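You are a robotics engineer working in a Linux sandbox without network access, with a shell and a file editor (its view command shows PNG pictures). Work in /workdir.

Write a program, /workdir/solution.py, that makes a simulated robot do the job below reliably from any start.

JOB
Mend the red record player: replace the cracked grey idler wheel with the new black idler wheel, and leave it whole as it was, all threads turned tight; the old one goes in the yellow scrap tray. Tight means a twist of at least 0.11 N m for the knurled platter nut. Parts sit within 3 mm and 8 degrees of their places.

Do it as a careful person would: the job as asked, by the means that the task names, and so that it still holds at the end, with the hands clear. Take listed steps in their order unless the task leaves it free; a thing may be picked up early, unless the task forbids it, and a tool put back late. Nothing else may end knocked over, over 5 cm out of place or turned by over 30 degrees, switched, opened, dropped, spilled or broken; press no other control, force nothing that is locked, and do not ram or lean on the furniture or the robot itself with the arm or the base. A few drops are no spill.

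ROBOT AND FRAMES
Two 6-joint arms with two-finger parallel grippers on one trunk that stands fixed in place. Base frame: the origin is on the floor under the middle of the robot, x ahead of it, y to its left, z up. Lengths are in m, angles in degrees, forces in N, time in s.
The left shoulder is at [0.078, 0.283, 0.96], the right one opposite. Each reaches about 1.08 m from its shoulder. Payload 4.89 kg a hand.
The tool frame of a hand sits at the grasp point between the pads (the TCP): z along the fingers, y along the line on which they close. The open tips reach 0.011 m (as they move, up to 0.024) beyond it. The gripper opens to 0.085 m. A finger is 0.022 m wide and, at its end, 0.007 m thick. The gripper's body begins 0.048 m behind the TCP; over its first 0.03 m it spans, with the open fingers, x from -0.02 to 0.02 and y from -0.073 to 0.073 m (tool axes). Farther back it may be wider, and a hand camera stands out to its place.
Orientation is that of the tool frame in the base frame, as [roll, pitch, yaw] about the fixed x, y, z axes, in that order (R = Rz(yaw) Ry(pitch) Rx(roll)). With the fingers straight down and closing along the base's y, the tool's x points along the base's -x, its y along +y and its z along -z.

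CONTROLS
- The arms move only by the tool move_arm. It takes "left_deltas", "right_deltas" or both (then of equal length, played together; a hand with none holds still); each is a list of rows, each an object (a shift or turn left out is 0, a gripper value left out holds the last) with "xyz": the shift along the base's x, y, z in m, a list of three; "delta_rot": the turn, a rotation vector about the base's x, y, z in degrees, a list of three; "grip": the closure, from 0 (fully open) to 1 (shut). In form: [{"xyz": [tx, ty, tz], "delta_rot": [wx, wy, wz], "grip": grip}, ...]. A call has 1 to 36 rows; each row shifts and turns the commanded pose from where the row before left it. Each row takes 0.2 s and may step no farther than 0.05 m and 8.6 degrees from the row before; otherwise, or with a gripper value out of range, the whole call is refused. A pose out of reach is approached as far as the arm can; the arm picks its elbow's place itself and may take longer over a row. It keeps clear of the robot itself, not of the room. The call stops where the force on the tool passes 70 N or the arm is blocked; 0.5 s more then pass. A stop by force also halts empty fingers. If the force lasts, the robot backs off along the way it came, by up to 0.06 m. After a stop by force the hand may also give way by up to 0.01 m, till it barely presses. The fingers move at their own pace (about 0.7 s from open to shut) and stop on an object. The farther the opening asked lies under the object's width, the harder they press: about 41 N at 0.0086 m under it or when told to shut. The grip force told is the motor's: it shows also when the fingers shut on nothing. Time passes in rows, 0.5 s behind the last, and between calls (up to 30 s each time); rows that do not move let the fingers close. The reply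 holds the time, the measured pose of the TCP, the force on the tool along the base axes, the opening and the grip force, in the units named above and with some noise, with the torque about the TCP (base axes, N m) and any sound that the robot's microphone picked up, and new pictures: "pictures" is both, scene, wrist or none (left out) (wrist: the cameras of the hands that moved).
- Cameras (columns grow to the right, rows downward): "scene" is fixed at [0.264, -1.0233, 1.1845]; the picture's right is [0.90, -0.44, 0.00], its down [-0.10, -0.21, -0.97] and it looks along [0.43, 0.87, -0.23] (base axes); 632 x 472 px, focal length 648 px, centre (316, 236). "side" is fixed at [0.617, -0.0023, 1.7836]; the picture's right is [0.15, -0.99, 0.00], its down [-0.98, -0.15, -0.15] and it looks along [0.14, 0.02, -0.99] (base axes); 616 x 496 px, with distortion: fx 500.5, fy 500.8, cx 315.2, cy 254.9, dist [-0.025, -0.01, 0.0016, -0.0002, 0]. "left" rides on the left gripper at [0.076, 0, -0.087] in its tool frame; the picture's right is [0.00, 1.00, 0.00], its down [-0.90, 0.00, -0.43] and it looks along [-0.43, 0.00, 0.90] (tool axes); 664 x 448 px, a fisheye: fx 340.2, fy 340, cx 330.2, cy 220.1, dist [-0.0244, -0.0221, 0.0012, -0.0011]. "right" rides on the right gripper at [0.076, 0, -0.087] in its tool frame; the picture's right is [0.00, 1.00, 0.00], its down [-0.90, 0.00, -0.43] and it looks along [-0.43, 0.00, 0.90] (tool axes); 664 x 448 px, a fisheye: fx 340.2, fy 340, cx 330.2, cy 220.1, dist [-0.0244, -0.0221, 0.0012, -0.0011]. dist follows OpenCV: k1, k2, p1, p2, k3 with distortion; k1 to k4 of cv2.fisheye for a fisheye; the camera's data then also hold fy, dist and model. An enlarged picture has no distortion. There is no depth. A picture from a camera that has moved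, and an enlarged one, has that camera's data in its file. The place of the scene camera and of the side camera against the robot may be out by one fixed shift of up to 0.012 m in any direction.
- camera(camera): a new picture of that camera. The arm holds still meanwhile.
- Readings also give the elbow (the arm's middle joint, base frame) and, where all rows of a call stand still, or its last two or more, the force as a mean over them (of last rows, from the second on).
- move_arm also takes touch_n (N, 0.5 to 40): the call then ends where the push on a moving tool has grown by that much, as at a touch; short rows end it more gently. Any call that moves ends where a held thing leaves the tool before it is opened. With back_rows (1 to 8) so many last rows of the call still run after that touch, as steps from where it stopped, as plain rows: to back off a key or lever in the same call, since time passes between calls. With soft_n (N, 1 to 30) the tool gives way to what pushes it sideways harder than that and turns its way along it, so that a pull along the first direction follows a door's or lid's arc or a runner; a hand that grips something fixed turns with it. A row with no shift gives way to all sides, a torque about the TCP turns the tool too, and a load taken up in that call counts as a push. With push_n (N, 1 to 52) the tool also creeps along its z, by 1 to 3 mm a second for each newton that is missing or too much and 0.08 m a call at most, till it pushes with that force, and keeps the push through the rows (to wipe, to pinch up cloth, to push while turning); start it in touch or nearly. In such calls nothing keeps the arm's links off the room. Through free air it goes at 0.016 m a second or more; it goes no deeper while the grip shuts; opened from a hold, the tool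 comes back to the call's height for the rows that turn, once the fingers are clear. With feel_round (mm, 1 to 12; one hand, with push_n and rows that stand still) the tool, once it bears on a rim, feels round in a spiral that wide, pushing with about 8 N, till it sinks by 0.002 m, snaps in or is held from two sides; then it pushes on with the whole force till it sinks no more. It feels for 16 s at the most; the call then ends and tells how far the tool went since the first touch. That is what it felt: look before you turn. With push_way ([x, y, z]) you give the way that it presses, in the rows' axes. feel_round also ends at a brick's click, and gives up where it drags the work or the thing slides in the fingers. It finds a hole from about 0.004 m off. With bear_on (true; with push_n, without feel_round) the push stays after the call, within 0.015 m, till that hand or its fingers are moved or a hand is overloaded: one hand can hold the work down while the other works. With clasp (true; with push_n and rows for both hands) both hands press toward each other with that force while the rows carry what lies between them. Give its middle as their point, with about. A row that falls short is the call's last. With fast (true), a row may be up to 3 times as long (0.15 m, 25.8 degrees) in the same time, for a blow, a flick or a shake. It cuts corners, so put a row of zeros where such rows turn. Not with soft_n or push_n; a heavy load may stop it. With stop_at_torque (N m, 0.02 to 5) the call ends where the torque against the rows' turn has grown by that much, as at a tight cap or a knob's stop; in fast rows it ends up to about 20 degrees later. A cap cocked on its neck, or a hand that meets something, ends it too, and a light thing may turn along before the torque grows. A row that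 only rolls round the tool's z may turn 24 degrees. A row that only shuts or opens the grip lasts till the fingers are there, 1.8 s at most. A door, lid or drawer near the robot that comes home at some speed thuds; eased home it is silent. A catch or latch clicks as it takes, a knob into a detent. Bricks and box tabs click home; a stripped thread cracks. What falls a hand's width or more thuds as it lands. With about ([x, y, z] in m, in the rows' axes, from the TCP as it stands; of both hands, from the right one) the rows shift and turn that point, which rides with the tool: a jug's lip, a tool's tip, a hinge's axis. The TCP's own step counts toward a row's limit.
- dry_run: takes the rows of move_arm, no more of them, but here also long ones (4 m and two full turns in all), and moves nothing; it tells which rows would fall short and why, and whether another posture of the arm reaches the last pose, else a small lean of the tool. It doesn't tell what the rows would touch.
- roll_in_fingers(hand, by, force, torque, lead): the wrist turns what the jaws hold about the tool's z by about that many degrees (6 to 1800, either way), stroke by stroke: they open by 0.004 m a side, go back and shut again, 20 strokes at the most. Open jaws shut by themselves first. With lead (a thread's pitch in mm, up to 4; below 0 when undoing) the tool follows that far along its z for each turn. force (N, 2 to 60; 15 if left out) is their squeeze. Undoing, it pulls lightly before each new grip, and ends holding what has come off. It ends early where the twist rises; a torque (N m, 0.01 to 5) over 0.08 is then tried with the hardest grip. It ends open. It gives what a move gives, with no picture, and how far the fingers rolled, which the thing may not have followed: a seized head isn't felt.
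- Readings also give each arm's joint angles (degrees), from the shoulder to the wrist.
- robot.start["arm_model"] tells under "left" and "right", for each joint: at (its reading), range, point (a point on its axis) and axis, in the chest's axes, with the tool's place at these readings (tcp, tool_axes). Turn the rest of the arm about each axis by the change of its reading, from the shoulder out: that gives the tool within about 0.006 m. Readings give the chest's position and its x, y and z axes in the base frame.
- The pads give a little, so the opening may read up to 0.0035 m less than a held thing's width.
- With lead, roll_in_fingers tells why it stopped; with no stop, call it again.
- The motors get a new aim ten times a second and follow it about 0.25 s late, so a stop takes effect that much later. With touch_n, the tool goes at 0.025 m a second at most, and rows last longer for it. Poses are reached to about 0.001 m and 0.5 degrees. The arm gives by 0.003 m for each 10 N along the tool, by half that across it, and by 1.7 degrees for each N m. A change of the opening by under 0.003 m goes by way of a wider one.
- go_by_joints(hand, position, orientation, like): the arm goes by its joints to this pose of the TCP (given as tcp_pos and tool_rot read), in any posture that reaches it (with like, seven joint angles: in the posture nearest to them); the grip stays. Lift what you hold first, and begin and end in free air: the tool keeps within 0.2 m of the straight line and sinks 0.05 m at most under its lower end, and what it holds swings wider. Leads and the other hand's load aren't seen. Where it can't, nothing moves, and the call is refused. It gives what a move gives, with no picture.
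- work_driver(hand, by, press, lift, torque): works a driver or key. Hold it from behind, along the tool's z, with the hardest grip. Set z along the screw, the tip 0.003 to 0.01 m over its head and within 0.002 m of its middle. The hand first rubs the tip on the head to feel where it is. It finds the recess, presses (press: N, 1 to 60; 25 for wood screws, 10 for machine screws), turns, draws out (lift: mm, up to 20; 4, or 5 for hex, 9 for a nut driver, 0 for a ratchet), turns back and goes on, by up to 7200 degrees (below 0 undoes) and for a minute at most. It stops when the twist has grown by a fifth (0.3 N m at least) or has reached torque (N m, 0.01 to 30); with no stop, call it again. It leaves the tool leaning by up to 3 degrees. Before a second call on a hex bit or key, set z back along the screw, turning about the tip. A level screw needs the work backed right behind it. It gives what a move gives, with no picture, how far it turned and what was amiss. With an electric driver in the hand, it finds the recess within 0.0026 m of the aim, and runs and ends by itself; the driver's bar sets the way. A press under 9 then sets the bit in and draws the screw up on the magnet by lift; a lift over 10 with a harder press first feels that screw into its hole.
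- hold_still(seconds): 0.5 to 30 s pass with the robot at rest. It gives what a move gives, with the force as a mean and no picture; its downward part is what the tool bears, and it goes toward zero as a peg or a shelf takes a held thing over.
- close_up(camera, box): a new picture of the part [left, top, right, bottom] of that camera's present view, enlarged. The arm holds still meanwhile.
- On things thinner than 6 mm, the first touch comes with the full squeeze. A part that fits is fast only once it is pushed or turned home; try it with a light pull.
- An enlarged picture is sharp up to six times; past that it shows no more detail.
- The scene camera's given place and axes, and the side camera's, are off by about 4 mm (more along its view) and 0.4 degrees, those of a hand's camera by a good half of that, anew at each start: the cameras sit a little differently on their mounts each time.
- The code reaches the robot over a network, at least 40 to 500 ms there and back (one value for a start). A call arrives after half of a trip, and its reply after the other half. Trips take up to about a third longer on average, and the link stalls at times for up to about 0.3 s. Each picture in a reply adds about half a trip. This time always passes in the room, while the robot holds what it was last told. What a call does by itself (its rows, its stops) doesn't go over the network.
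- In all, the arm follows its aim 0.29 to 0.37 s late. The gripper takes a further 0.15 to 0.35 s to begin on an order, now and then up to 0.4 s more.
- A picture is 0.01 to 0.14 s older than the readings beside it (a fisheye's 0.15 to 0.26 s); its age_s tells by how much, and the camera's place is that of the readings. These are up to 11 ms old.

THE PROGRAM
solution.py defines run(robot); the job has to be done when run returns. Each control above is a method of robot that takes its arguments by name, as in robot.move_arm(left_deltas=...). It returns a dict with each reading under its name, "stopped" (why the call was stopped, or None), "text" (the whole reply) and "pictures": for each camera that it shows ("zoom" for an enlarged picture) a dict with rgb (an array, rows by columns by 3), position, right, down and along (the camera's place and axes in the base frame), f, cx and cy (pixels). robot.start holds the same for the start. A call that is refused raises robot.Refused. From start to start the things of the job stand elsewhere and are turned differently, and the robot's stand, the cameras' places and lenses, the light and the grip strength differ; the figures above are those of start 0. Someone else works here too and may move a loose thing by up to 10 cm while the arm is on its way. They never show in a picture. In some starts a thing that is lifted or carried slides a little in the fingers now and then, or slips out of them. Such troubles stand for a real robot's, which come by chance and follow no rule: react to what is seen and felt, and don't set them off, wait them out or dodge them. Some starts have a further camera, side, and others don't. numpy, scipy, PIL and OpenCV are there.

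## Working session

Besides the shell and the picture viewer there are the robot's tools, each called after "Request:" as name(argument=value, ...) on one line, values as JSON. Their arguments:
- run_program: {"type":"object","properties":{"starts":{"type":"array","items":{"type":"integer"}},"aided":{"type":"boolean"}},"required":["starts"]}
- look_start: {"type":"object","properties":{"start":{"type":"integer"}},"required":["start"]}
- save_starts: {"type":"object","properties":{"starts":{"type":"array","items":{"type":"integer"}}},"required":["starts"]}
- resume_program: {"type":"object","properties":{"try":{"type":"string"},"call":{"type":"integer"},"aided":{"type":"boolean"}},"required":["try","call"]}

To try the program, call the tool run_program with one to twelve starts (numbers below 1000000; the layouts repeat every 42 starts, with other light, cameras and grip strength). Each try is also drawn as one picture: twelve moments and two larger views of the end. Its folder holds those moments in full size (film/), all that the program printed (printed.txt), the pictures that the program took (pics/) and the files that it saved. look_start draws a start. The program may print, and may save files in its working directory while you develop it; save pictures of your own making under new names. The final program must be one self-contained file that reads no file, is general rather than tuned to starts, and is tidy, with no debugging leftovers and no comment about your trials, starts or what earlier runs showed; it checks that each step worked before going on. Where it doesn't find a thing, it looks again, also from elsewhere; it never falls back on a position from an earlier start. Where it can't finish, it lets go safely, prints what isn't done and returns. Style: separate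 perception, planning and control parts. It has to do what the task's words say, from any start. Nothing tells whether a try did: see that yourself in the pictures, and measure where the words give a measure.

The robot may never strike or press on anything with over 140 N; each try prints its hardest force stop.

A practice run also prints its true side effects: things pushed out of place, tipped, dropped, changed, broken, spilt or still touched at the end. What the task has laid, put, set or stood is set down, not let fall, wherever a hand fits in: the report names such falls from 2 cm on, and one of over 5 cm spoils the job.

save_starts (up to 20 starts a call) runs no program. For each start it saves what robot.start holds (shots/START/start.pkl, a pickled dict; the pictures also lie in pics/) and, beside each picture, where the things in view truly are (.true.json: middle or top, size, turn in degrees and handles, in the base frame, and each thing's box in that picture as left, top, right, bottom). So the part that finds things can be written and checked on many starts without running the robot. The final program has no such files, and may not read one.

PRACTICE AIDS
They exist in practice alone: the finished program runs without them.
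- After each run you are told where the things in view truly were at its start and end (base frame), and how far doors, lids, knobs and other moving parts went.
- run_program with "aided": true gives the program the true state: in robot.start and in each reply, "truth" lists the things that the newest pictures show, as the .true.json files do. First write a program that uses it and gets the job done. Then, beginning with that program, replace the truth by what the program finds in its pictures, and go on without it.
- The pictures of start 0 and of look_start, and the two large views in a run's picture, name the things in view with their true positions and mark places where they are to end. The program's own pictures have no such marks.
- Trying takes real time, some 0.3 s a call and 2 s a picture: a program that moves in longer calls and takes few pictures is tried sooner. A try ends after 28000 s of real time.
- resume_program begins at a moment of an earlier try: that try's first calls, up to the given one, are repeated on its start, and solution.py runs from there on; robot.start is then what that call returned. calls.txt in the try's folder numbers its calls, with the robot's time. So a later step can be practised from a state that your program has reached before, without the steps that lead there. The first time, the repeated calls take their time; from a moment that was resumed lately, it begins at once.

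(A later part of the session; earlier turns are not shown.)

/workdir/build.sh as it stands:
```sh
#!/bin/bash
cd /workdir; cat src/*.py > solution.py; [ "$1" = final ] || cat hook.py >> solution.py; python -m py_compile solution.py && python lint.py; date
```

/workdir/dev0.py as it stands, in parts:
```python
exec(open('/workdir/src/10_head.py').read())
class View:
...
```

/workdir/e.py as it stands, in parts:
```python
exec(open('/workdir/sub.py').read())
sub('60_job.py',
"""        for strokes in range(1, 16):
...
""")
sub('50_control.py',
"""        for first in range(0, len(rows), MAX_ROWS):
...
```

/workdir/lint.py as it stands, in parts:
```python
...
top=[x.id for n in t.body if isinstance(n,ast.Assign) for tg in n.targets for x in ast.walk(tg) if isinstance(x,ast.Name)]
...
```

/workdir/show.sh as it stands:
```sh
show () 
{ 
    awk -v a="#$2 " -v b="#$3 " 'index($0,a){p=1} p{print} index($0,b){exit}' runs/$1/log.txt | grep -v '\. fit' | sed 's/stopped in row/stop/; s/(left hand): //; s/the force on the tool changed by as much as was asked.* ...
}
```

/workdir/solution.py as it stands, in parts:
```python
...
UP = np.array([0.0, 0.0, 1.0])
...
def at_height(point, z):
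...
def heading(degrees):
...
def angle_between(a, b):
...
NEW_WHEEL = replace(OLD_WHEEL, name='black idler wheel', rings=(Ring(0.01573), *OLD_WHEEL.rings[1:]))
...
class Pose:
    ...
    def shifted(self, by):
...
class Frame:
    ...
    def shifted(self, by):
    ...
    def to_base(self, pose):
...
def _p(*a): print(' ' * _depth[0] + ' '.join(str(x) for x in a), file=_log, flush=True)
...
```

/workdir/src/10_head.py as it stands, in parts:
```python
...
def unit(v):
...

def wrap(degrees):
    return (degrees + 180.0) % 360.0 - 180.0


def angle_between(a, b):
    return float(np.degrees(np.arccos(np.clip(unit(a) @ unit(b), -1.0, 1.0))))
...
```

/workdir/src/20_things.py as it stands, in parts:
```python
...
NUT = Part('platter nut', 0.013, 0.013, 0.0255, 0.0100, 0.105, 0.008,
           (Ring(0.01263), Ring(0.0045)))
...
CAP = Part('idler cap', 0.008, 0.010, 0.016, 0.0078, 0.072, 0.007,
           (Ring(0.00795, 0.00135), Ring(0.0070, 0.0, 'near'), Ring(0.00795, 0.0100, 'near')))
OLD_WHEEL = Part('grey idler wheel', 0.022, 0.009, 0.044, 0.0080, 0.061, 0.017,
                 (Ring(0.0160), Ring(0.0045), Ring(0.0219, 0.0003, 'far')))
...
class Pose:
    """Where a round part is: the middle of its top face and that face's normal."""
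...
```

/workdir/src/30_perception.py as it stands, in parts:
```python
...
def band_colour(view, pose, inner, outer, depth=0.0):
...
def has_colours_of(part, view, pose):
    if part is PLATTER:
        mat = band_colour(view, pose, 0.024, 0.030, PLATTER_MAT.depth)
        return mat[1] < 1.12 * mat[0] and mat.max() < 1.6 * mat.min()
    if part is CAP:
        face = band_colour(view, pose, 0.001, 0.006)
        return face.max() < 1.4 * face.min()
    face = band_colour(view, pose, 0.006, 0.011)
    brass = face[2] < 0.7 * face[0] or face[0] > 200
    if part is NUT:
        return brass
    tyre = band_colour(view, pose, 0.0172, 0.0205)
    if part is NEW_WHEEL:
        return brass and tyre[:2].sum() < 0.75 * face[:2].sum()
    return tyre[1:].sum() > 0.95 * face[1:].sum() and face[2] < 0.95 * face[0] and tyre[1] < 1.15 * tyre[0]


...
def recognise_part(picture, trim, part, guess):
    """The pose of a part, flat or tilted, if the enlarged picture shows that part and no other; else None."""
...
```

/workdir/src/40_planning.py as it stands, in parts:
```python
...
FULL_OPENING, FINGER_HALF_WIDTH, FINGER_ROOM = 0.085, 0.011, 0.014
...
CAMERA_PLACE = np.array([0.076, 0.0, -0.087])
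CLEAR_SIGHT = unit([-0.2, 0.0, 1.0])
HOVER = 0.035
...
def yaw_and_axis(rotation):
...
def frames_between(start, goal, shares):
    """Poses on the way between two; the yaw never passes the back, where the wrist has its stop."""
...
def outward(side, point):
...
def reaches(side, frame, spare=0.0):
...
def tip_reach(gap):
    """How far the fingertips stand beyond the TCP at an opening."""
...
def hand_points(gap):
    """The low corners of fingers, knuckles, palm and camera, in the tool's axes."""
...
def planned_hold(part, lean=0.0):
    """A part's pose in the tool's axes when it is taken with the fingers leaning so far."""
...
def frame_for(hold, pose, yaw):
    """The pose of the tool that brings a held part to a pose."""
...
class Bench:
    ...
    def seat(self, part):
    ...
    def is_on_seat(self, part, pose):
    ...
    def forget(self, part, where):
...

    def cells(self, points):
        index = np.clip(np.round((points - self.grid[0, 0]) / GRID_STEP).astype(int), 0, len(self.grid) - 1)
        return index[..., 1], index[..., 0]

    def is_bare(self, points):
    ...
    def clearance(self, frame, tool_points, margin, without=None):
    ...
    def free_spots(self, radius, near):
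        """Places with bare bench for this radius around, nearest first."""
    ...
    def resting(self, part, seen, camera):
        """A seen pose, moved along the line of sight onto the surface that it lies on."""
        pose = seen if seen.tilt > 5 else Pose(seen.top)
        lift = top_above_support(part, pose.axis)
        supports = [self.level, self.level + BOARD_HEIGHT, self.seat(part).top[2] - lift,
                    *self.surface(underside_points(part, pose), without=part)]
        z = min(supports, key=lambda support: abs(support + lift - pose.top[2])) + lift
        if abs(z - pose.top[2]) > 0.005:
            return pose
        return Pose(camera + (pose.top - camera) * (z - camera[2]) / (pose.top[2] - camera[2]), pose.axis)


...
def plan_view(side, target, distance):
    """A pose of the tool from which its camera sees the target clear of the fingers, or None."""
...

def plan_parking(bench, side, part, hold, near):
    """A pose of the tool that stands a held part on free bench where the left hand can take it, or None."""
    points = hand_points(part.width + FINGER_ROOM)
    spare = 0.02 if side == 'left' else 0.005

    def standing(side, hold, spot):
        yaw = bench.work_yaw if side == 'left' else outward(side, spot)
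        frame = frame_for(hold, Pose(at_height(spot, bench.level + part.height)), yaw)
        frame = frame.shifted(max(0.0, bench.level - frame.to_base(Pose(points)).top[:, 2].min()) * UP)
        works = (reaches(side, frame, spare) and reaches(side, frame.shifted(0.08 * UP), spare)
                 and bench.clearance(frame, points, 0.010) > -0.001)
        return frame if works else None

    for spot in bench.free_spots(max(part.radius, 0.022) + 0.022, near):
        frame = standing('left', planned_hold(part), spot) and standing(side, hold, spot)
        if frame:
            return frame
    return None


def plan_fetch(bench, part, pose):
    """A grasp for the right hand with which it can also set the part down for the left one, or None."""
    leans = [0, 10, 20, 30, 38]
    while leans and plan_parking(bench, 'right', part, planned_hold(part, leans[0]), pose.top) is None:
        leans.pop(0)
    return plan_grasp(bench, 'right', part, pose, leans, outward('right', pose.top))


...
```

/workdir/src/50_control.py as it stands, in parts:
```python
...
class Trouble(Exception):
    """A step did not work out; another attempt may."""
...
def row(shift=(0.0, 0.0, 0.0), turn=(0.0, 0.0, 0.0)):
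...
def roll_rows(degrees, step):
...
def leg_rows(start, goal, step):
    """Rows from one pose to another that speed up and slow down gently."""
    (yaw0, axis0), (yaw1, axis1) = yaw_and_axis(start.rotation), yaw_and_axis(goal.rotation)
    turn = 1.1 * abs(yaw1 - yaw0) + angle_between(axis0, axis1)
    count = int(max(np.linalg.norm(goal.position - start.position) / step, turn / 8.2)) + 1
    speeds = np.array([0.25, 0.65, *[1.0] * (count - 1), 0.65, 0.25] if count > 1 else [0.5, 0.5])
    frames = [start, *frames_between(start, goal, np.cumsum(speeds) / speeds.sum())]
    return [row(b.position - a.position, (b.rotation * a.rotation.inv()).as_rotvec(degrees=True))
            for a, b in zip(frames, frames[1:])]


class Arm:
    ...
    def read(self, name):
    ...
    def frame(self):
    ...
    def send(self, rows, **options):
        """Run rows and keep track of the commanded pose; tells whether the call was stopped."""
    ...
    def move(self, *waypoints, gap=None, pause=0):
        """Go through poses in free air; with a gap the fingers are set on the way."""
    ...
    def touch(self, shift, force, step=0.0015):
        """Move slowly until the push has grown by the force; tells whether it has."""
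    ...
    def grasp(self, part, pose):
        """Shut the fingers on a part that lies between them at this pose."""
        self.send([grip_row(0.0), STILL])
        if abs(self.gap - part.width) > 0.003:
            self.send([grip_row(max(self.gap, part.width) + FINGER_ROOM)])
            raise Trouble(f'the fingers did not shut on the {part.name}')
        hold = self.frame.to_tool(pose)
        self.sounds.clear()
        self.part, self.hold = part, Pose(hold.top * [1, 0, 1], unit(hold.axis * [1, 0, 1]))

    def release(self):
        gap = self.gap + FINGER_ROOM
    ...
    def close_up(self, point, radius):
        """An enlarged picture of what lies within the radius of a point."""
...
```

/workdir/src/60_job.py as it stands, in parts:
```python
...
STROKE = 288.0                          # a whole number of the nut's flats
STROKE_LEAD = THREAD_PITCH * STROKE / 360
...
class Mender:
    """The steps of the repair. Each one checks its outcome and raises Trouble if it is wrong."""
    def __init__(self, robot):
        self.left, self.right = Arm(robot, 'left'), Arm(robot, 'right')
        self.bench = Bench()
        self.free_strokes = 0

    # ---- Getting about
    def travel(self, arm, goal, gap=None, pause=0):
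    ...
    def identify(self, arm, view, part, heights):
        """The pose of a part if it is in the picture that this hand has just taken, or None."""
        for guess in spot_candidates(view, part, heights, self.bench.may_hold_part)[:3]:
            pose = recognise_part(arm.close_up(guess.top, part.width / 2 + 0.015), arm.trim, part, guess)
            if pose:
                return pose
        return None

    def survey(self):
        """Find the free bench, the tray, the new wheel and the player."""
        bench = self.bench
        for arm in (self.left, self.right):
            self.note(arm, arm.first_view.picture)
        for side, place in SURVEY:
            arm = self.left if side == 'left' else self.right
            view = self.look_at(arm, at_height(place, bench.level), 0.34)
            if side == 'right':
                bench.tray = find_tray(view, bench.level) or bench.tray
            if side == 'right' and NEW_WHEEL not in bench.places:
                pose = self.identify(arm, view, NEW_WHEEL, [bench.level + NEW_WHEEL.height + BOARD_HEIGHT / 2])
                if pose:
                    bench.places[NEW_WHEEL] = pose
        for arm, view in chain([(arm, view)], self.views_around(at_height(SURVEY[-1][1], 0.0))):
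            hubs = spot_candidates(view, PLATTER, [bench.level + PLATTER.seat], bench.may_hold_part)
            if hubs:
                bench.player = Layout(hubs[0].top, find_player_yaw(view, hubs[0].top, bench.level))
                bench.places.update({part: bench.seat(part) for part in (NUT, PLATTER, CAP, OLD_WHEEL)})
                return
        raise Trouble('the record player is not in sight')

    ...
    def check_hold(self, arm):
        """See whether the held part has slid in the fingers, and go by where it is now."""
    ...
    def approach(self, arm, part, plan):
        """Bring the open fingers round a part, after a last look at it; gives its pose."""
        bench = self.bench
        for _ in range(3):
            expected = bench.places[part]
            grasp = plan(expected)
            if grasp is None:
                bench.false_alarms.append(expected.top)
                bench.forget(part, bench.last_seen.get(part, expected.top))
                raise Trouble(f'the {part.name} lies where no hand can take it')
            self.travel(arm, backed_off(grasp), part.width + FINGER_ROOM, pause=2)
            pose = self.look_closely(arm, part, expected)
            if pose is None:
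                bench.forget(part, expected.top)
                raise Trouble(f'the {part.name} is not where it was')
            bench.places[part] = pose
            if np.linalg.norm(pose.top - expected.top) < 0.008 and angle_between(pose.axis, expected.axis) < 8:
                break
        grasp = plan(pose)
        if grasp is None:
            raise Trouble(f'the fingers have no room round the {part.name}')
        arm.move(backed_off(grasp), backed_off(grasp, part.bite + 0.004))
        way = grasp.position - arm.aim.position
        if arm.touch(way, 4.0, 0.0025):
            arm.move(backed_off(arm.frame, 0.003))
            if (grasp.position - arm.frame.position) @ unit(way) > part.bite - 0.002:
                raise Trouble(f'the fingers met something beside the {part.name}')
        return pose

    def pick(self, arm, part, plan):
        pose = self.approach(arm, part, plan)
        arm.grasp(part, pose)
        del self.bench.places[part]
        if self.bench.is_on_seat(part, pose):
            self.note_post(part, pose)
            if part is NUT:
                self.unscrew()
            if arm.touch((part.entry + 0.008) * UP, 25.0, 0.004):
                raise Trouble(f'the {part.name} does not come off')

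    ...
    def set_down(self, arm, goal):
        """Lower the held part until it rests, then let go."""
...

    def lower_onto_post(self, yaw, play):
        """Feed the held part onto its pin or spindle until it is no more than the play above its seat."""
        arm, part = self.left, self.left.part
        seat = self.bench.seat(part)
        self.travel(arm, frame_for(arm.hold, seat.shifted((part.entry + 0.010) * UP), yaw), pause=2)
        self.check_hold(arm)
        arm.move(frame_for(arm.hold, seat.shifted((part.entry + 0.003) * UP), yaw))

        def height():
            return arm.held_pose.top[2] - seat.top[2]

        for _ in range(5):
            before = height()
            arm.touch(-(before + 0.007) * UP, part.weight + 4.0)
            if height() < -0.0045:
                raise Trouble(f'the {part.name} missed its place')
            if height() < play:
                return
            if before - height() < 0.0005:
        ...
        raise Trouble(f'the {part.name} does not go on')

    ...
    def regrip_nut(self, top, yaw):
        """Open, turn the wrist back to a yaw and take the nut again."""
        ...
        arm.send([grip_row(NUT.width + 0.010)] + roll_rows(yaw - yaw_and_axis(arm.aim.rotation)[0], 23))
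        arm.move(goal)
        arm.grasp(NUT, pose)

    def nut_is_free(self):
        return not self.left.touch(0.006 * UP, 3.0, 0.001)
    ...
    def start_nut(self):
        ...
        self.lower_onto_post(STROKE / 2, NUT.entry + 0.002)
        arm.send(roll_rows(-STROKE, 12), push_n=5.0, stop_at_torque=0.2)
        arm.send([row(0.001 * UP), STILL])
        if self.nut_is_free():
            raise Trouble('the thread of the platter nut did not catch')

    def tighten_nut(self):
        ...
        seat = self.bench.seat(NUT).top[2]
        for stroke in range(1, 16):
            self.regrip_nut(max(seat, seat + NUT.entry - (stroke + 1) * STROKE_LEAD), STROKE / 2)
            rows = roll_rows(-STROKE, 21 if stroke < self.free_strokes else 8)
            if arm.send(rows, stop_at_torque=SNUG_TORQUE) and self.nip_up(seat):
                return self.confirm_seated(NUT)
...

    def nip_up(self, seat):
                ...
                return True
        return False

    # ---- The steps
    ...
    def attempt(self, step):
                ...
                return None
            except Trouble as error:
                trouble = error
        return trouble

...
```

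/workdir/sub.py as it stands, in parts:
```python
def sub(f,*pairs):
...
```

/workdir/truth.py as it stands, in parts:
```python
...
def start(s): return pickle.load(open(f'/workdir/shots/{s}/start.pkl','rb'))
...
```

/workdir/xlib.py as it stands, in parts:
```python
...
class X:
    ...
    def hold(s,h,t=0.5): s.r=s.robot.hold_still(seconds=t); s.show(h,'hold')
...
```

```bash
cd /workdir && . ./show.sh; show 020_start16 74 83 170; echo; show 023_start29 75 85 170; echo; show 023_start44 76 84 170; grep -n "TROUBLE\|INJECT" runs/024_start47/log.txt | cut -c1-150
```

```text
    #74 t166 l 6 {'touch_n': 3.0} F[855.6 213.7 863.1] y144 t0 f [0.4, 0.0, -0.6] tz 0.02 gap 24.8  
   #75 t167 l 4 {'touch_n': 25.0} F[855.5 213.9 879.9] y144 t0 f [0.4, 0.5, 0.2] tz -0.02 gap 24.8  
 > park left
  > set_down left F[930. 348. 757.] y-30 t0
   #76 t171 l 33  F[885.  268.5 874.3] y73 t0 f [-0.2, 0.5, -0.2] tz 0.04 gap 0.2 stop 13 the held thing left the tool
   !! TROUBLE the platter nut slipped out of the fingers @call 76
> free_hands
 #77 t172 l 2  F[884.9 268.6 894.2] y73 t0 f [-0.3, 0.2, -0.5] tz -0.02 gap 0.2  
> take_off platter nut
 > take platter nut
  > bring_within_reach platter nut
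   > search platter nut
    > look_at left [885.  268.5 729.8] 0.3
     #78 t176 l 17  F[902.1 265.9 936.3] y-10 t0 f [0.4, 0.3, 0.9] tz -0.01 gap 85.0  
     #79 camera {'camera': 'left'}
    = look_at .
    > identify left . platter nut [0.7473, 0.7938, 0.8298]
     = spot_candidates [P[871.4 250.1 829.8] t0.0, P[812.4  67.1 829.8] t0.0, P[847.2  78.9 793.8] t0.0]
     #80 close_up {'camera': 'left', 'box': [244, 107, 339, 201]}
        T knurled platter nut [0.875, 0.248, 0.813] [0.807, 0.82]
     = recognise_part P[874.2 249.2 821.7] t2.4
    = identify P[874.2 249.2 821.7] t2.4
  > pick left platter nut .
   > approach left platter nut .
    #81 t181 l 11  F[876.2 249.8 871.3] y30 t2 f [0.4, -1.0, 0.1] tz 0.01 gap 40.1  
    > look_closely left platter nut P[874.2 249.2 821.7] t2.4
     #82 close_up {'camera': 'left', 'box': [269, 185, 385, 301]}
        T knurled platter nut [0.875, 0.248, 0.813] [0.807, 0.82]
     = follow_part P[874.3 248.8 820.4] t1.2
    = look_closely P[874.4 248.8 820.1] t0.0
    #83 t187 l 22  F[874.3 250.2 848.9] y-90 t0 f [-1.0, -0.2, -0.1] tz -0.01 gap 40.1  

    #75 t176 l 15  F[787.3 150.7 857.2] y144 t1 f [-1.8, 3.7, 0.2] tz 0.0 gap 25.6  
    #76 t178 l 6 {'touch_n': 3.0} F[787.9 150.1 862.7] y144 t0 f [-0.4, 0.2, -0.4] tz -0.01 gap 25.6  
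   #77 t179 l 4 {'touch_n': 25.0} F[787.5 150.6 879.2] y144 t0 f [-0.4, -0.4, 0.2] tz 0.0 gap 0.1  
   !! TROUBLE the platter nut slipped out of the fingers @call 77
> free_hands
 #78 t180 l 2  F[787.6 150.7 878.7] y144 t0 f [-0.4, 0.3, -0.6] tz 0.01 gap 0.1 stop 1 the held thing left the tool
 !! TROUBLE the left arm was stopped on its way @call 78
> free_hands
 #79 t182 l 2  F[787.3 150.6 899.7] y144 t0 f [0.1, 0.1, -1.0] tz -0.01 gap 0.1  
> take_off platter nut
 > take platter nut
  > bring_within_reach platter nut
   > search platter nut
    > look_at left [787.2 150.8 729.6] 0.3
     #80 t188 l 28  F[803.7 145.1 936.6] y-20 t0 f [0.2, -0.2, -0.6] tz 0.01 gap 85.0  
     #81 camera {'camera': 'left'}
    = look_at .
    > identify left . platter nut [0.7471, 0.7936, 0.8296]
     = spot_candidates [P[791.3 147.5 829.6] t0.0, P[703.6 -29.4 747.1] t0.0, P[708.6  28.6 747.1] t0.0]
     #82 close_up {'camera': 'left', 'box': [282, 128, 375, 221]}
        T record platter [0.788, 0.151, 0.802] [0.784, 0.821]
        T knurled platter nut [0.788, 0.151, 0.836] [0.83, 0.843]
     = recognise_part P[788.  149.6 843.3] t1.3
    = identify P[788.  149.6 843.3] t1.3
  > pick left platter nut .
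   > approach left platter nut .
    #83 t196 l 22  F[787.7 149.  893.2] y-144 t1 f [-0.7, -0.4, -0.7] tz 0.0 gap 39.9  
    > look_closely left platter nut P[788.  149.6 843.3] t1.3
     #84 close_up {'camera': 'left', 'box': [276, 181, 393, 298]}
        T record platter [0.788, 0.151, 0.802] [0.784, 0.821]
        T knurled platter nut [0.788, 0.151, 0.836] [0.83, 0.843]
     = follow_part P[788.4 149.7 843.6] t0.9
    = look_closely P[787.9 149.4 842.6] t0.0
    #85 t198 l 4  F[787.7 150.2 871.2] y-144 t0 f [0.4, -0.3, 0.6] tz 0.01 gap 39.9  

    #76 t168 l 6 {'touch_n': 3.0} F[856.3 160.1 863.1] y144 t0 f [-0.8, -0.5, -1.1] tz 0.01 gap 24.8  
   #77 t170 l 4 {'touch_n': 25.0} F[856.5 160.  879.2] y144 t0 f [-1.0, -0.3, -0.1] tz -0.01 gap 24.8  
 > park left
  > set_down left F[750.   48.  756.6] y44 t0
   #78 t172 l 23  F[796.9  97.4 872.1] y88 t0 f [-0.2, -0.3, -1.3] tz 0.07 gap 0.0 stop 12 the held thing left the tool
   !! TROUBLE the platter nut slipped out of the fingers @call 78
> free_hands
 #79 t174 l 2  F[796.6  96.4 892.5] y88 t0 f [-0.7, 0.4, 0.0] tz 0.0 gap 0.0  
> take_off platter nut
 > take platter nut
  > bring_within_reach platter nut
   > search platter nut
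    > look_at left [796.9  97.3 729.6] 0.3
     #80 t178 l 20  F[813.   90.1 937.3] y-24 t0 f [0.3, -0.5, -0.2] tz -0.03 gap 84.8  
     #81 camera {'camera': 'left'}
    = look_at .
    > identify left . platter nut [0.7471, 0.7936, 0.8296]
     = spot_candidates [P[821.  124.6 829.6] t0.0, P[815.9 -16.3 793.6] t0.0, P[912.4 -27.3 747.1] t0.0]
     #82 close_up {'camera': 'left', 'box': [342, 138, 432, 228]}
        T knurled platter nut [0.825, 0.124, 0.813] [0.807, 0.82]
     = recognise_part P[825.3 124.6 820.8] t2.4
    = identify P[825.3 124.6 820.8] t2.4
  > pick left platter nut .
   > approach left platter nut .
    #83 t184 l 15  F[826.5 125.6 870.5] y44 t2 f [0.3, 0.2, -0.1] tz 0.01 gap 40.0  
    > look_closely left platter nut P[825.3 124.6 820.8] t2.4
     #84 close_up {'camera': 'left', 'box': [271, 181, 388, 298]}
199:   INJECT idler cap P[667.6 143.7 796.8] t0.2
203:   !! TROUBLE the idler cap slipped out of the fingers @call 100
267:  INJECT grey idler wheel P[ 753.  -147.4  852. ] t4.4
271:  !! TROUBLE the grey idler wheel slipped out of the fingers @call 123
307:    !! TROUBLE the grey idler wheel is not where it was @call 132
385:  INJECT black idler wheel P[806.5 -53.8 848.6] t0.2
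389:  !! TROUBLE the black idler wheel slipped out of the fingers @call 160
431:  INJECT black idler wheel P[807.3 -60.4 844.3] t0.4
435:  !! TROUBLE the black idler wheel slipped out of the fingers @call 175
515:  INJECT idler cap P[676.4 175.3 817.2] t0.3
519:  !! TROUBLE the idler cap slipped out of the fingers @call 202
601:  INJECT platter P[826.9 257.5 876.5] t0.2
605:  !! TROUBLE the platter slipped out of the fingers @call 228
685:  INJECT platter nut P[810.2 206.7 852. ] t0.3
689:  !! TROUBLE the platter nut slipped out of the fingers @call 255
716:     !! TROUBLE the platter nut lies where no hand can take it @call 260
776:     !! TROUBLE the platter nut lies where no hand can take it @call 268
836:     !! TROUBLE the platter nut lies where no hand can take it @call 276
895:     !! TROUBLE the platter nut lies where no hand can take it @call 284
955:     !! TROUBLE the platter nut lies where no hand can take it @call 292
```

```bash
cd /workdir && . ./show.sh; show 024_start47 255 261 200; show 024_start47 123 140 160 | head -70;  python t_show.py 024_start47:260 024_start47:132
```

```text
  #255 t511 l 1  F[810.  207.1 866.8] y138 t0 f [0.2, 0.6, 0.1] tz 0.01 gap 0.0  
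  !! TROUBLE the platter nut slipped out of the fingers @call 255
> free_hands
 #256 t512 l 1  F[810.  207.1 866.8] y138 t0 f [0.4, 0.1, -0.1] tz 0.02 gap 13.9  
 #257 t513 l 2  F[810.  206.1 887.5] y138 t0 f [-0.3, -0.6, 0.0] tz 0.03 gap 13.9  
> start_nut
 > take platter nut
  > bring_within_reach platter nut
   > search platter nut
    > look_at left [810.1 206.9 729.8] 0.3
     #258 t519 l 26  F[827.2 202.8 937. ] y-16 t0 f [-0.1, -0.1, -0.4] tz 0.02 gap 85.2  
     #259 camera {'camera': 'left'}
    = look_at .
    > identify left . platter nut [0.7473, 0.7938, 0.8298]
     = spot_candidates [P[810.2 232.2 793.8] t0.0, P[746.7  68.  747.3] t0.0, P[1077.2  170.2  793.8] t0.0]
     #260 close_up {'camera': 'left', 'box': [325, 105, 404, 185]}
        T knurled platter nut [0.805, 0.228, 0.817] [0.801, 0.833]
     = recognise_part P[805.  232.3 815. ] t34.4
    = identify P[805.  232.3 815. ] t34.4
   > pick right platter nut .
    > approach right platter nut .
     !! TROUBLE the platter nut lies where no hand can take it @call 260
> free_hands
> start_nut
 > take platter nut
  > bring_within_reach platter nut
   > search platter nut
    > look_at left [810.1 206.9 729.8] 0.3
     #261 t523 l 4  F[827.3 202.8 937. ] y-16 t0 f [0.4, -0.1, -0.2] tz 0.01 gap 85.2  
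  #123 t257 l 1  F[ 752.5 -146.8  866.4] y-36 t5 f [0.0, -1.0, 0.0] tz -0.01 gap 0.0  
  !! TROUBLE the grey idler wheel slipped out of the fingers @call 123
> free_hands
 #124 t258 l 1  F[ 752.5 -146.8  866.3] y-36 t5 f [-0.4, -0.6, 0.3] tz 0.0 gap 13.8  
 #125 t259 l 2  F[ 752.8 -147.8  885.8] y-36 t5 f [0.0, -0.3, -0.3] tz -0.04 gap 13.8  
> scrap_old_wheel
 > take grey idler wheel
  > bring_within_reach grey idler wheel
   > search grey idler wheel
    > look_at right [ 752.9 -147.1  729.8] 0.3
     #126 t264 l 17  F[579.8 478.8 980.4] y-0 t0 f [-0.1, 1.2, 0.6] tz 0.03 gap 13.8  
     #127 t267 r 13  F[ 770.2 -140.5  937.6] y21 t0 f [-0.8, -0.6, -0.6] tz 0.02 gap 85.2  
     #128 camera {'camera': 'right'}
    = look_at .
    > identify right . grey idler wheel [0.7433, 0.7898]
     = spot_candidates [P[770.3 -48.8 743.3] t0.0, P[754.3 129.2 743.3] t0.0, P[ 788.3 -118.8  743.3] t0.0]
     #129 close_up {'camera': 'right', 'box': [384, 153, 464, 234]}
        T black idler wheel [0.809, -0.061, 0.734] [0.73, 0.739]
        T cracked grey idler wheel [0.771, -0.05, 0.739] [0.729, 0.75]
     = recognise_part P[769.5 -49.4 746.6] t13.5
    = identify P[769.5 -49.4 746.6] t13.5
  > pick left grey idler wheel .
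   > approach left grey idler wheel .
    #130 t272 r 11  F[ 580.4 -459.6  980. ] y0 t0 f [0.6, 0.3, 0.1] tz 0.03 gap 85.2  
    #131 t277 l 22  F[757.4 -46.9 794.7] y10 t14 f [0.3, -0.2, 0.1] tz 0.02 gap 58.1  
    > look_closely left grey idler wheel P[769.5 -49.4 746.6] t13.5
     #132 close_up {'camera': 'left', 'box': [250, 166, 406, 322]}
        T black idler wheel [0.809, -0.061, 0.734] [0.73, 0.739]
     = follow_part None
    !! TROUBLE the grey idler wheel is not where it was @call 132
> free_hands
 #133 t278 l 2  F[758.5 -46.6 814. ] y10 t14 f [0.5, 0.5, -0.1] tz 0.0 gap 58.1  
> scrap_old_wheel
 > take grey idler wheel
  > bring_within_reach grey idler wheel
   > search grey idler wheel
    > look_at right [769.5 -49.4 729.8] 0.3
     #134 t283 l 17  F[579.1 479.6 980.6] y-0 t0 f [0.1, -0.2, -0.1] tz -0.02 gap 58.1  
     #135 t286 r 15  F[784.5 -41.3 937.2] y28 t0 f [-0.2, -1.3, -1.0] tz 0.02 gap 85.2  
     #136 camera {'camera': 'right'}
    = look_at .
    > identify right . grey idler wheel [0.7433, 0.7898]
     = spot_candidates [P[725.4 -25.7 743.3] t0.0, P[750.4 115.3 743.3] t0.0, P[ 749.4 -221.7  743.3] t0.0]
     #137 close_up {'camera': 'right', 'box': [337, 62, 425, 150]}
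        T cracked grey idler wheel [0.727, -0.025, 0.734] [0.73, 0.739]
     = recognise_part P[725.7 -24.7 741.4] t0.5
    = identify P[725.7 -24.7 741.4] t0.5
  > pick left grey idler wheel .
   > approach left grey idler wheel .
    #138 t292 r 13  F[ 581.1 -461.2  980.8] y0 t0 f [0.3, -0.2, 0.0] tz 0.01 gap 85.2  
    #139 t296 l 19  F[725.8 -24.1 790.1] y20 t1 f [-0.8, 0.4, 0.5] tz -0.01 gap 58.1  
    > look_closely left grey idler wheel P[725.7 -24.7 741.4] t0.5
     #140 close_up {'camera': 'left', 'box': [251, 165, 408, 323]}
```

View /workdir/m.png

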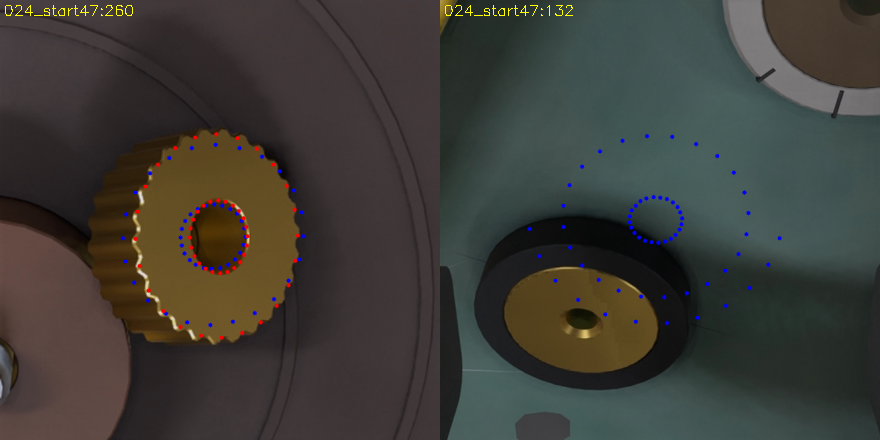

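```bash
cd /workdir && cat sub.py && cp -r src src_bak024 && python - <<'EOF'
exec(open('/workdir/sub.py').read())
sub('10_head.py', '''def wrap(degrees):
    return (degrees + 180.0) % 360.0 - 180.0


''', '')
sub('30_perception.py', '''        face = band_colour(view, pose, 0.001, 0.006)
        return face.max() < 1.4 * face.min()
''', '''        face, ground = band_colour(view, pose, 0.001, 0.006), band_colour(view, pose, 0.012, 0.016)
        return face.max() < 1.4 * face.min() and face.min() > 0.8 * ground.min()
''')
sub('40_planning.py', '''        if abs(z - pose.top[2]) > 0.005:
            return pose
''', '''        if pose.top[2] > z + 0.005:
            return pose
''')
sub('60_job.py', '''            pose = recognise_part(arm.close_up(guess.top, part.width / 2 + 0.015), arm.trim, part, guess)
            if pose:
                return pose
''', '''            pose = recognise_part(arm.close_up(guess.top, part.width / 2 + 0.015), arm.trim, part, guess)
            if pose:
                return self.bench.resting(part, pose, view.position)
''')
EOF
grep -n "wrap" src/*.py hook.py | head
```

```text
def sub(f,*pairs):
    p='/workdir/src/'+f; s=open(p).read()
    for a,b in zip(pairs[::2],pairs[1::2]):
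        assert s.count(a)==1,(f,a,s.count(a)); s=s.replace(a,b)
    open(p,'w').write(s)
def cut(f,a,b,new):
    p='/workdir/src/'+f; s=open(p).read()
    assert s.count(a)==1,(f,a,s.count(a)); i=s.index(a); j=s.index(b,i+1) if b else len(s)
    open(p,'w').write(s[:i]+new+s[j:])
hook.py:22:def _wrap(f, name, skip, enter=True):
hook.py:38:        setattr(Mender, _n, _wrap(_f, _n, 1))
hook.py:56:    globals()[_n] = _wrap(globals()[_n], _n, 9, False)
```

```bash
cd /workdir && python - <<'EOF'
exec(open('/workdir/sub.py').read())
sub('60_job.py', '''                return self.bench.resting(part, pose, view.position)
''', '''                return pose
''', '''            if pose:
                bench.places[part] = pose
                return
        raise Trouble(f'the {part.name} is not in sight')
''', '''            if pose:
                bench.places[part] = bench.resting(part, pose, view.position)
                return
        bench.false_alarms.clear()
        raise Trouble(f'the {part.name} is not in sight')
''', '''        bench = self.bench
        if part in (CAP, OLD_WHEEL):
            bench.pin = pose.top
''', '''        bench = self.bench
        if part in (CAP, OLD_WHEEL) and pose.tilt < 3 and pose.top[2] < bench.seat(part).top[2] + 0.002:
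            bench.pin = pose.top
''', '''            if grasp is None:
                bench.false_alarms.append(expected.top)
                bench.forget(part, bench.last_seen.get(part, expected.top))
                raise Trouble(f'the {part.name} lies where no hand can take it')
''', '''            if grasp is None:
                bench.doubt(part)
                raise Trouble(f'the {part.name} lies where no hand can take it')
''', '''        arm.grasp(part, pose)
        del self.bench.places[part]
''', '''        if not arm.grasp(part, pose):
            self.bench.doubt(part)
            raise Trouble(f'the fingers did not shut on the {part.name}')
        del self.bench.places[part]
''', '''        arm.move(goal)
        arm.grasp(NUT, pose)
''', '''        arm.move(goal)
        if not arm.grasp(NUT, pose):
            raise Trouble('the fingers did not shut on the platter nut')
''')
sub('50_control.py', '''        """Shut the fingers on a part that lies between them at this pose."""
''', '''        """Shut the fingers on a part that lies between them at this pose; tells whether they hold it."""
''', '''            raise Trouble(f'the fingers did not shut on the {part.name}')
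''', '''            return False
''', '''        self.part, self.hold = part, Pose(hold.top * [1, 0, 1], unit(hold.axis * [1, 0, 1]))
''', '''        self.part, self.hold = part, Pose(hold.top * [1, 0, 1], unit(hold.axis * [1, 0, 1]))
        return True
''')
sub('40_planning.py', '''    def cells(self, points):
''', '''    def doubt(self, part):
        """Unless a part is on its seat, look for it elsewhere before trusting its place again."""
        pose = self.places[part]
        if not self.is_on_seat(part, pose):
            self.false_alarms.append(pose.top)
            self.forget(part, self.last_seen.get(part, pose.top))

    def cells(self, points):
''')
EOF
```

```text
(no output)
```

```bash
cd /workdir && python - <<'EOF'
exec(open('/workdir/sub.py').read())
sub('50_control.py', '''    (yaw0, axis0), (yaw1, axis1) = yaw_and_axis(start.rotation), yaw_and_axis(goal.rotation)
    turn = 1.1 * abs(yaw1 - yaw0) + angle_between(axis0, axis1)
    count = int(max(np.linalg.norm(goal.position - start.position) / step, turn / 8.2)) + 1
    speeds = np.array([0.25, 0.65, *[1.0] * (count - 1), 0.65, 0.25] if count > 1 else [0.5, 0.5])
    frames = [start, *frames_between(start, goal, np.cumsum(speeds) / speeds.sum())]
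    return [row(b.position - a.position, (b.rotation * a.rotation.inv()).as_rotvec(degrees=True))
            for a, b in zip(frames, frames[1:])]
''', '''    def rows_at(speeds):
        frames = [start, *frames_between(start, goal, np.cumsum(speeds) / np.sum(speeds))]
        return [row(b.position - a.position, (b.rotation * a.rotation.inv()).as_rotvec(degrees=True))
                for a, b in zip(frames, frames[1:])]

    turn = 10 * max(np.linalg.norm(r['delta_rot']) for r in rows_at(np.ones(10)))
    count = int(max(np.linalg.norm(goal.position - start.position) / step, turn / 7.8)) + 1
    return rows_at([0.25, 0.65, *[1.0] * (count - 1), 0.65, 0.25] if count > 1 else [0.5, 0.5])
''')
sub('40_planning.py', '''def plan_parking(bench, side, part, hold, near):
''', '''def kept_off_bench(bench, frame, tool_points):
    """The pose of the tool, raised so far that none of the points is below the bench."""
    lowest = frame.position[2] + frame.rotation.apply(tool_points)[:, 2].min()
    return frame.shifted(max(0.0, bench.level - lowest) * UP)


def plan_parking(bench, side, part, hold, near):
''', '''        frame = frame.shifted(max(0.0, bench.level - frame.to_base(Pose(points)).top[:, 2].min()) * UP)
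''', '''        frame = kept_off_bench(bench, frame, points)
''', '''def plan_fetch(bench, part, pose):
''', '''def plan_turning(bench, part, near):
    """A free spot where the left hand can turn a part over, and the poses of the tool that do it.

    The fingers take the part leaning one way and leave it leaning the other way, a quarter
    turn on: first on its rim, then on its other face.
    """
    points = np.vstack([hand_points(part.width + FINGER_ROOM), hand_points(part.width), WRIST_POINTS])
    stages = ((part.height / 2, 35, 0.004), (part.radius, -55, 0.004),
              (part.radius, 35, -0.004), (part.height / 2, -55, -0.004))

    def frame_at(spot, yaw, height, lean, offset):
        middle = Pose(np.array([offset, 0.0, tip_reach(part.width) - 0.002]), planned_hold(part, lean).axis)
        return kept_off_bench(bench, frame_for(middle, Pose(spot + height * UP), yaw), points)

    def works(frame):
        low = np.array([p for p in frame.position + frame.rotation.apply(points) if p[2] < bench.level + 0.05])
        return (reaches('left', frame, 0.03) and bench.clearance(frame, points, 0.010) > -0.001
                and bench.is_bare(low).mean() > 0.95)

    for spot, turn in product(bench.free_spots(0.05, near)[::4], (90, -90, 55, -55, 125, -125)):
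        spot, yaw = at_height(spot, bench.level), outward('left', spot) + turn
        if all(works(frame_at(spot, yaw, *stage)) for stage in stages):
            return Pose(spot + part.height * UP), [frame_at(spot, yaw, *stage) for stage in stages]
    return None, None


def plan_fetch(bench, part, pose):
''', '''CLEAR_SIGHT =''', '''WRIST_POINTS = np.array([0.05 * heading(around) - behind * UP for around in range(0, 360, 45)
                         for behind in (0.10, 0.15, 0.20)])
CLEAR_SIGHT =''')
sub('60_job.py', '''    def lower_onto_post(self, yaw, play):
''', '''    def turn_over(self):
        """Stand the part in the left hand on free bench and turn it onto its other face."""
        arm, part = self.left, self.left.part
        spot, frames = plan_turning(self.bench, part, arm.frame.position)
        self.set_down(arm, spot and frame_for(arm.hold, spot, self.bench.work_yaw))
        for take, leave in (frames[:2], frames[2:]):
            self.travel(arm, take.shifted(0.02 * UP), part.width + FINGER_ROOM)
            arm.touch(-0.02 * UP, 4.0, 0.0025)
            if not arm.grasp(part, spot):
                raise Trouble(f'the {part.name} could not be turned over')
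            arm.move(take.shifted(HOVER * UP), leave.shifted(HOVER * UP), leave.shifted(0.006 * UP))
            arm.touch(-0.009 * UP, 3.0)
            arm.release()
            arm.move(arm.aim.shifted(HOVER * UP))

    def lower_onto_post(self, yaw, play):
''', '''        self.free_strokes = 0
''', '''        self.free_strokes = self.strokes_on = 0
''', '''        arm.send(roll_rows(-STROKE, 12), push_n=5.0, stop_at_torque=0.2)
''', '''        arm.send(roll_rows(-STROKE, 12), push_n=5.0, stop_at_torque=0.2)
        self.strokes_on = 1
''', '''        for stroke in range(1, 16):
            self.regrip_nut(max(seat, seat + NUT.entry - (stroke + 1) * STROKE_LEAD), STROKE / 2)
            rows = roll_rows(-STROKE, 21 if stroke < self.free_strokes else 8)
''', '''        for _ in range(15):
            self.regrip_nut(max(seat, seat + NUT.entry - (self.strokes_on + 1) * STROKE_LEAD), STROKE / 2)
            rows = roll_rows(-STROKE, 21 if self.strokes_on < self.free_strokes else 8)
            self.strokes_on += 1
''', '''            except Trouble as error:
''', '''            except (Trouble, self.left.robot.Refused) as error:
''')
EOF
cat > flip.py <<'EOF'

# ---- practice only: turn parts over after they were stood on the bench ----
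def _flip(self, part):
    _p('HARNESS FLIP', part.name)
    self.take(part); self.turn_over()
    if BACK:
        self.travel(self.left, plan_view('left', self.bench.places[part].top, 0.16), pause=2)
        self.left.close_up(self.bench.places[part].top, 0.04)
        self.take(part); self.left.move(self.left.aim.shifted(0.03 * UP), pause=2)
        try: self.check_hold(self.left)
        except Trouble: pass
        self.turn_over()
    _p('HARNESS END')
_steps0 = Mender.steps
def _steps(self):
    out = []
    for name, step in _steps0(self):
        out.append((name, step))
        part = {'bring the black idler wheel near': NEW_WHEEL, 'take off the platter nut': NUT, 'take off the idler cap': CAP}.get(name)
        if part and part.name in FLIPS: out.append(('flip', lambda part=part: _flip(self, part)))
    return out
Mender.steps = _steps
EOF
./build.sh; echo "BACK=True; FLIPS=('platter nut','idler cap','black idler wheel')" >> solution.py; cat flip.py >> solution.py; cat t_plan.py | head -30
```

```text
unused: ['turn_over'] long lines: [] lines 1412
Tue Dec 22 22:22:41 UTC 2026
import time,glob
for f in sorted(glob.glob('/workdir/src/*.py')): exec(open(f).read())
from truth import truth,start
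np.set_printoptions(precision=3,suppress=True,linewidth=200)
def S(f):
    if f is None: return 'NONE'
    y,a=yaw_and_axis(f.rotation); return '%s y%.0f t%.0f'%(f.position,y,angle_between(a,UP))
for s in range(32):
    d=start(s);T=truth(s); b=Bench(); t0=time.time()
    for c in('left','right','side'):
        if c in d['pictures']: b.bare|=bare_bench(View(d['pictures'][c]),b.grid)
    b.player=Layout(np.array(T['knurled platter nut']['centre']),T['red record player']['yaw'])
    if 'yellow scrap tray' not in T: continue
    b.tray=Layout(np.array(T['yellow scrap tray']['centre']),T['yellow scrap tray']['yaw'])
    w=Pose(at_height(T['black idler wheel']['centre'],T['black idler wheel']['centre'][2]+0.005)); b.places[NEW_WHEEL]=w
    g=plan_fetch(b,NEW_WHEEL,w); hold=g and g.to_tool(w)
    p=g and plan_parking(b,'right',NEW_WHEEL,hold,w.top)
    print(s,'fetch',S(g),'park',S(p),'platter',S(plan_parking(b,'left',PLATTER,planned_hold(PLATTER),b.player.origin)),'scrap',S(plan_scrapping(b,'left',OLD_WHEEL,planned_hold(OLD_WHEEL))),'ow',S(plan_grasp(b,'left',OLD_WHEEL,b.seat(OLD_WHEEL),[0],b.work_yaw))[-9:],round(time.time()-t0,1))
```

Request:
run_program(starts=[0,5], aided=true)

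```text
start 0: the program ran to its end; ended at 907 s after 378 calls; force stops 0; side effects: none; picture: runs/025_start0/film.png
truly, at the start (base frame, m): red record player middle [0.819, 0.198, 0.78], turned -48.0 degrees; black idler wheel middle [0.94, -0.222, 0.734], turned -83.0 degrees; record platter middle [0.798, 0.222, 0.802], turned -48.0 degrees; knurled platter nut middle [0.798, 0.222, 0.828], turned -48.0 degrees; player scrap top [0.696, -0.094, 0.734], turned -92.0 degrees; yellow scrap tray middle [0.696, -0.094, 0.744], turned -92.0 degrees; new spares board middle [0.841, -0.071, 0.734], turned -88.0 degrees
truly, at the end (base frame, m): red record player middle [0.819, 0.198, 0.78], turned -47.0 degrees; black idler wheel middle [0.795, 0.163, 0.787], turned -78.0 degrees; record platter middle [0.797, 0.221, 0.802], turned -47.0 degrees; knurled platter nut middle [0.797, 0.221, 0.828], turned 105.0 degrees; cracked grey idler wheel middle [0.696, -0.097, 0.738], turned -130.0 degrees; player scrap top [0.696, -0.094, 0.734], turned -92.0 degrees

start 5: the program ran to its end; ended at 713 s after 428 calls; force stops 0; side effects: none; picture: runs/025_start5/film.png
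truly, at the start (base frame, m): red record player middle [0.818, 0.167, 0.78], turned -80.0 degrees; black idler wheel middle [0.956, -0.163, 0.742], turned -101.0 degrees; record platter middle [0.812, 0.199, 0.802], turned -80.0 degrees; knurled platter nut middle [0.812, 0.199, 0.828], turned -80.0 degrees; player scrap top [0.732, -0.154, 0.734], turned -111.0 degrees; yellow scrap tray middle [0.732, -0.154, 0.744], turned -111.0 degrees
truly, at the end (base frame, m): red record player middle [0.818, 0.167, 0.78], turned -80.0 degrees; black idler wheel middle [0.665, 0.048, 0.734], turned -102.0 degrees; record platter middle [0.813, 0.199, 0.802], turned -80.0 degrees; knurled platter nut middle [0.677, 0.351, 0.742], turned -37.0 degrees; player scrap top [0.732, -0.154, 0.734], turned -111.0 degrees; yellow scrap tray middle [0.732, -0.154, 0.744], turned -111.0 degrees
Stopped: the platter nut is not in sight. Not done: flip; take off the platter; take off the idler cap; flip; lay the grey idler wheel in the scrap tray; put on the black idler wheel; press on the idler cap; put on the platter; start the platter nut on its thread; turn the platter nut tight.
```

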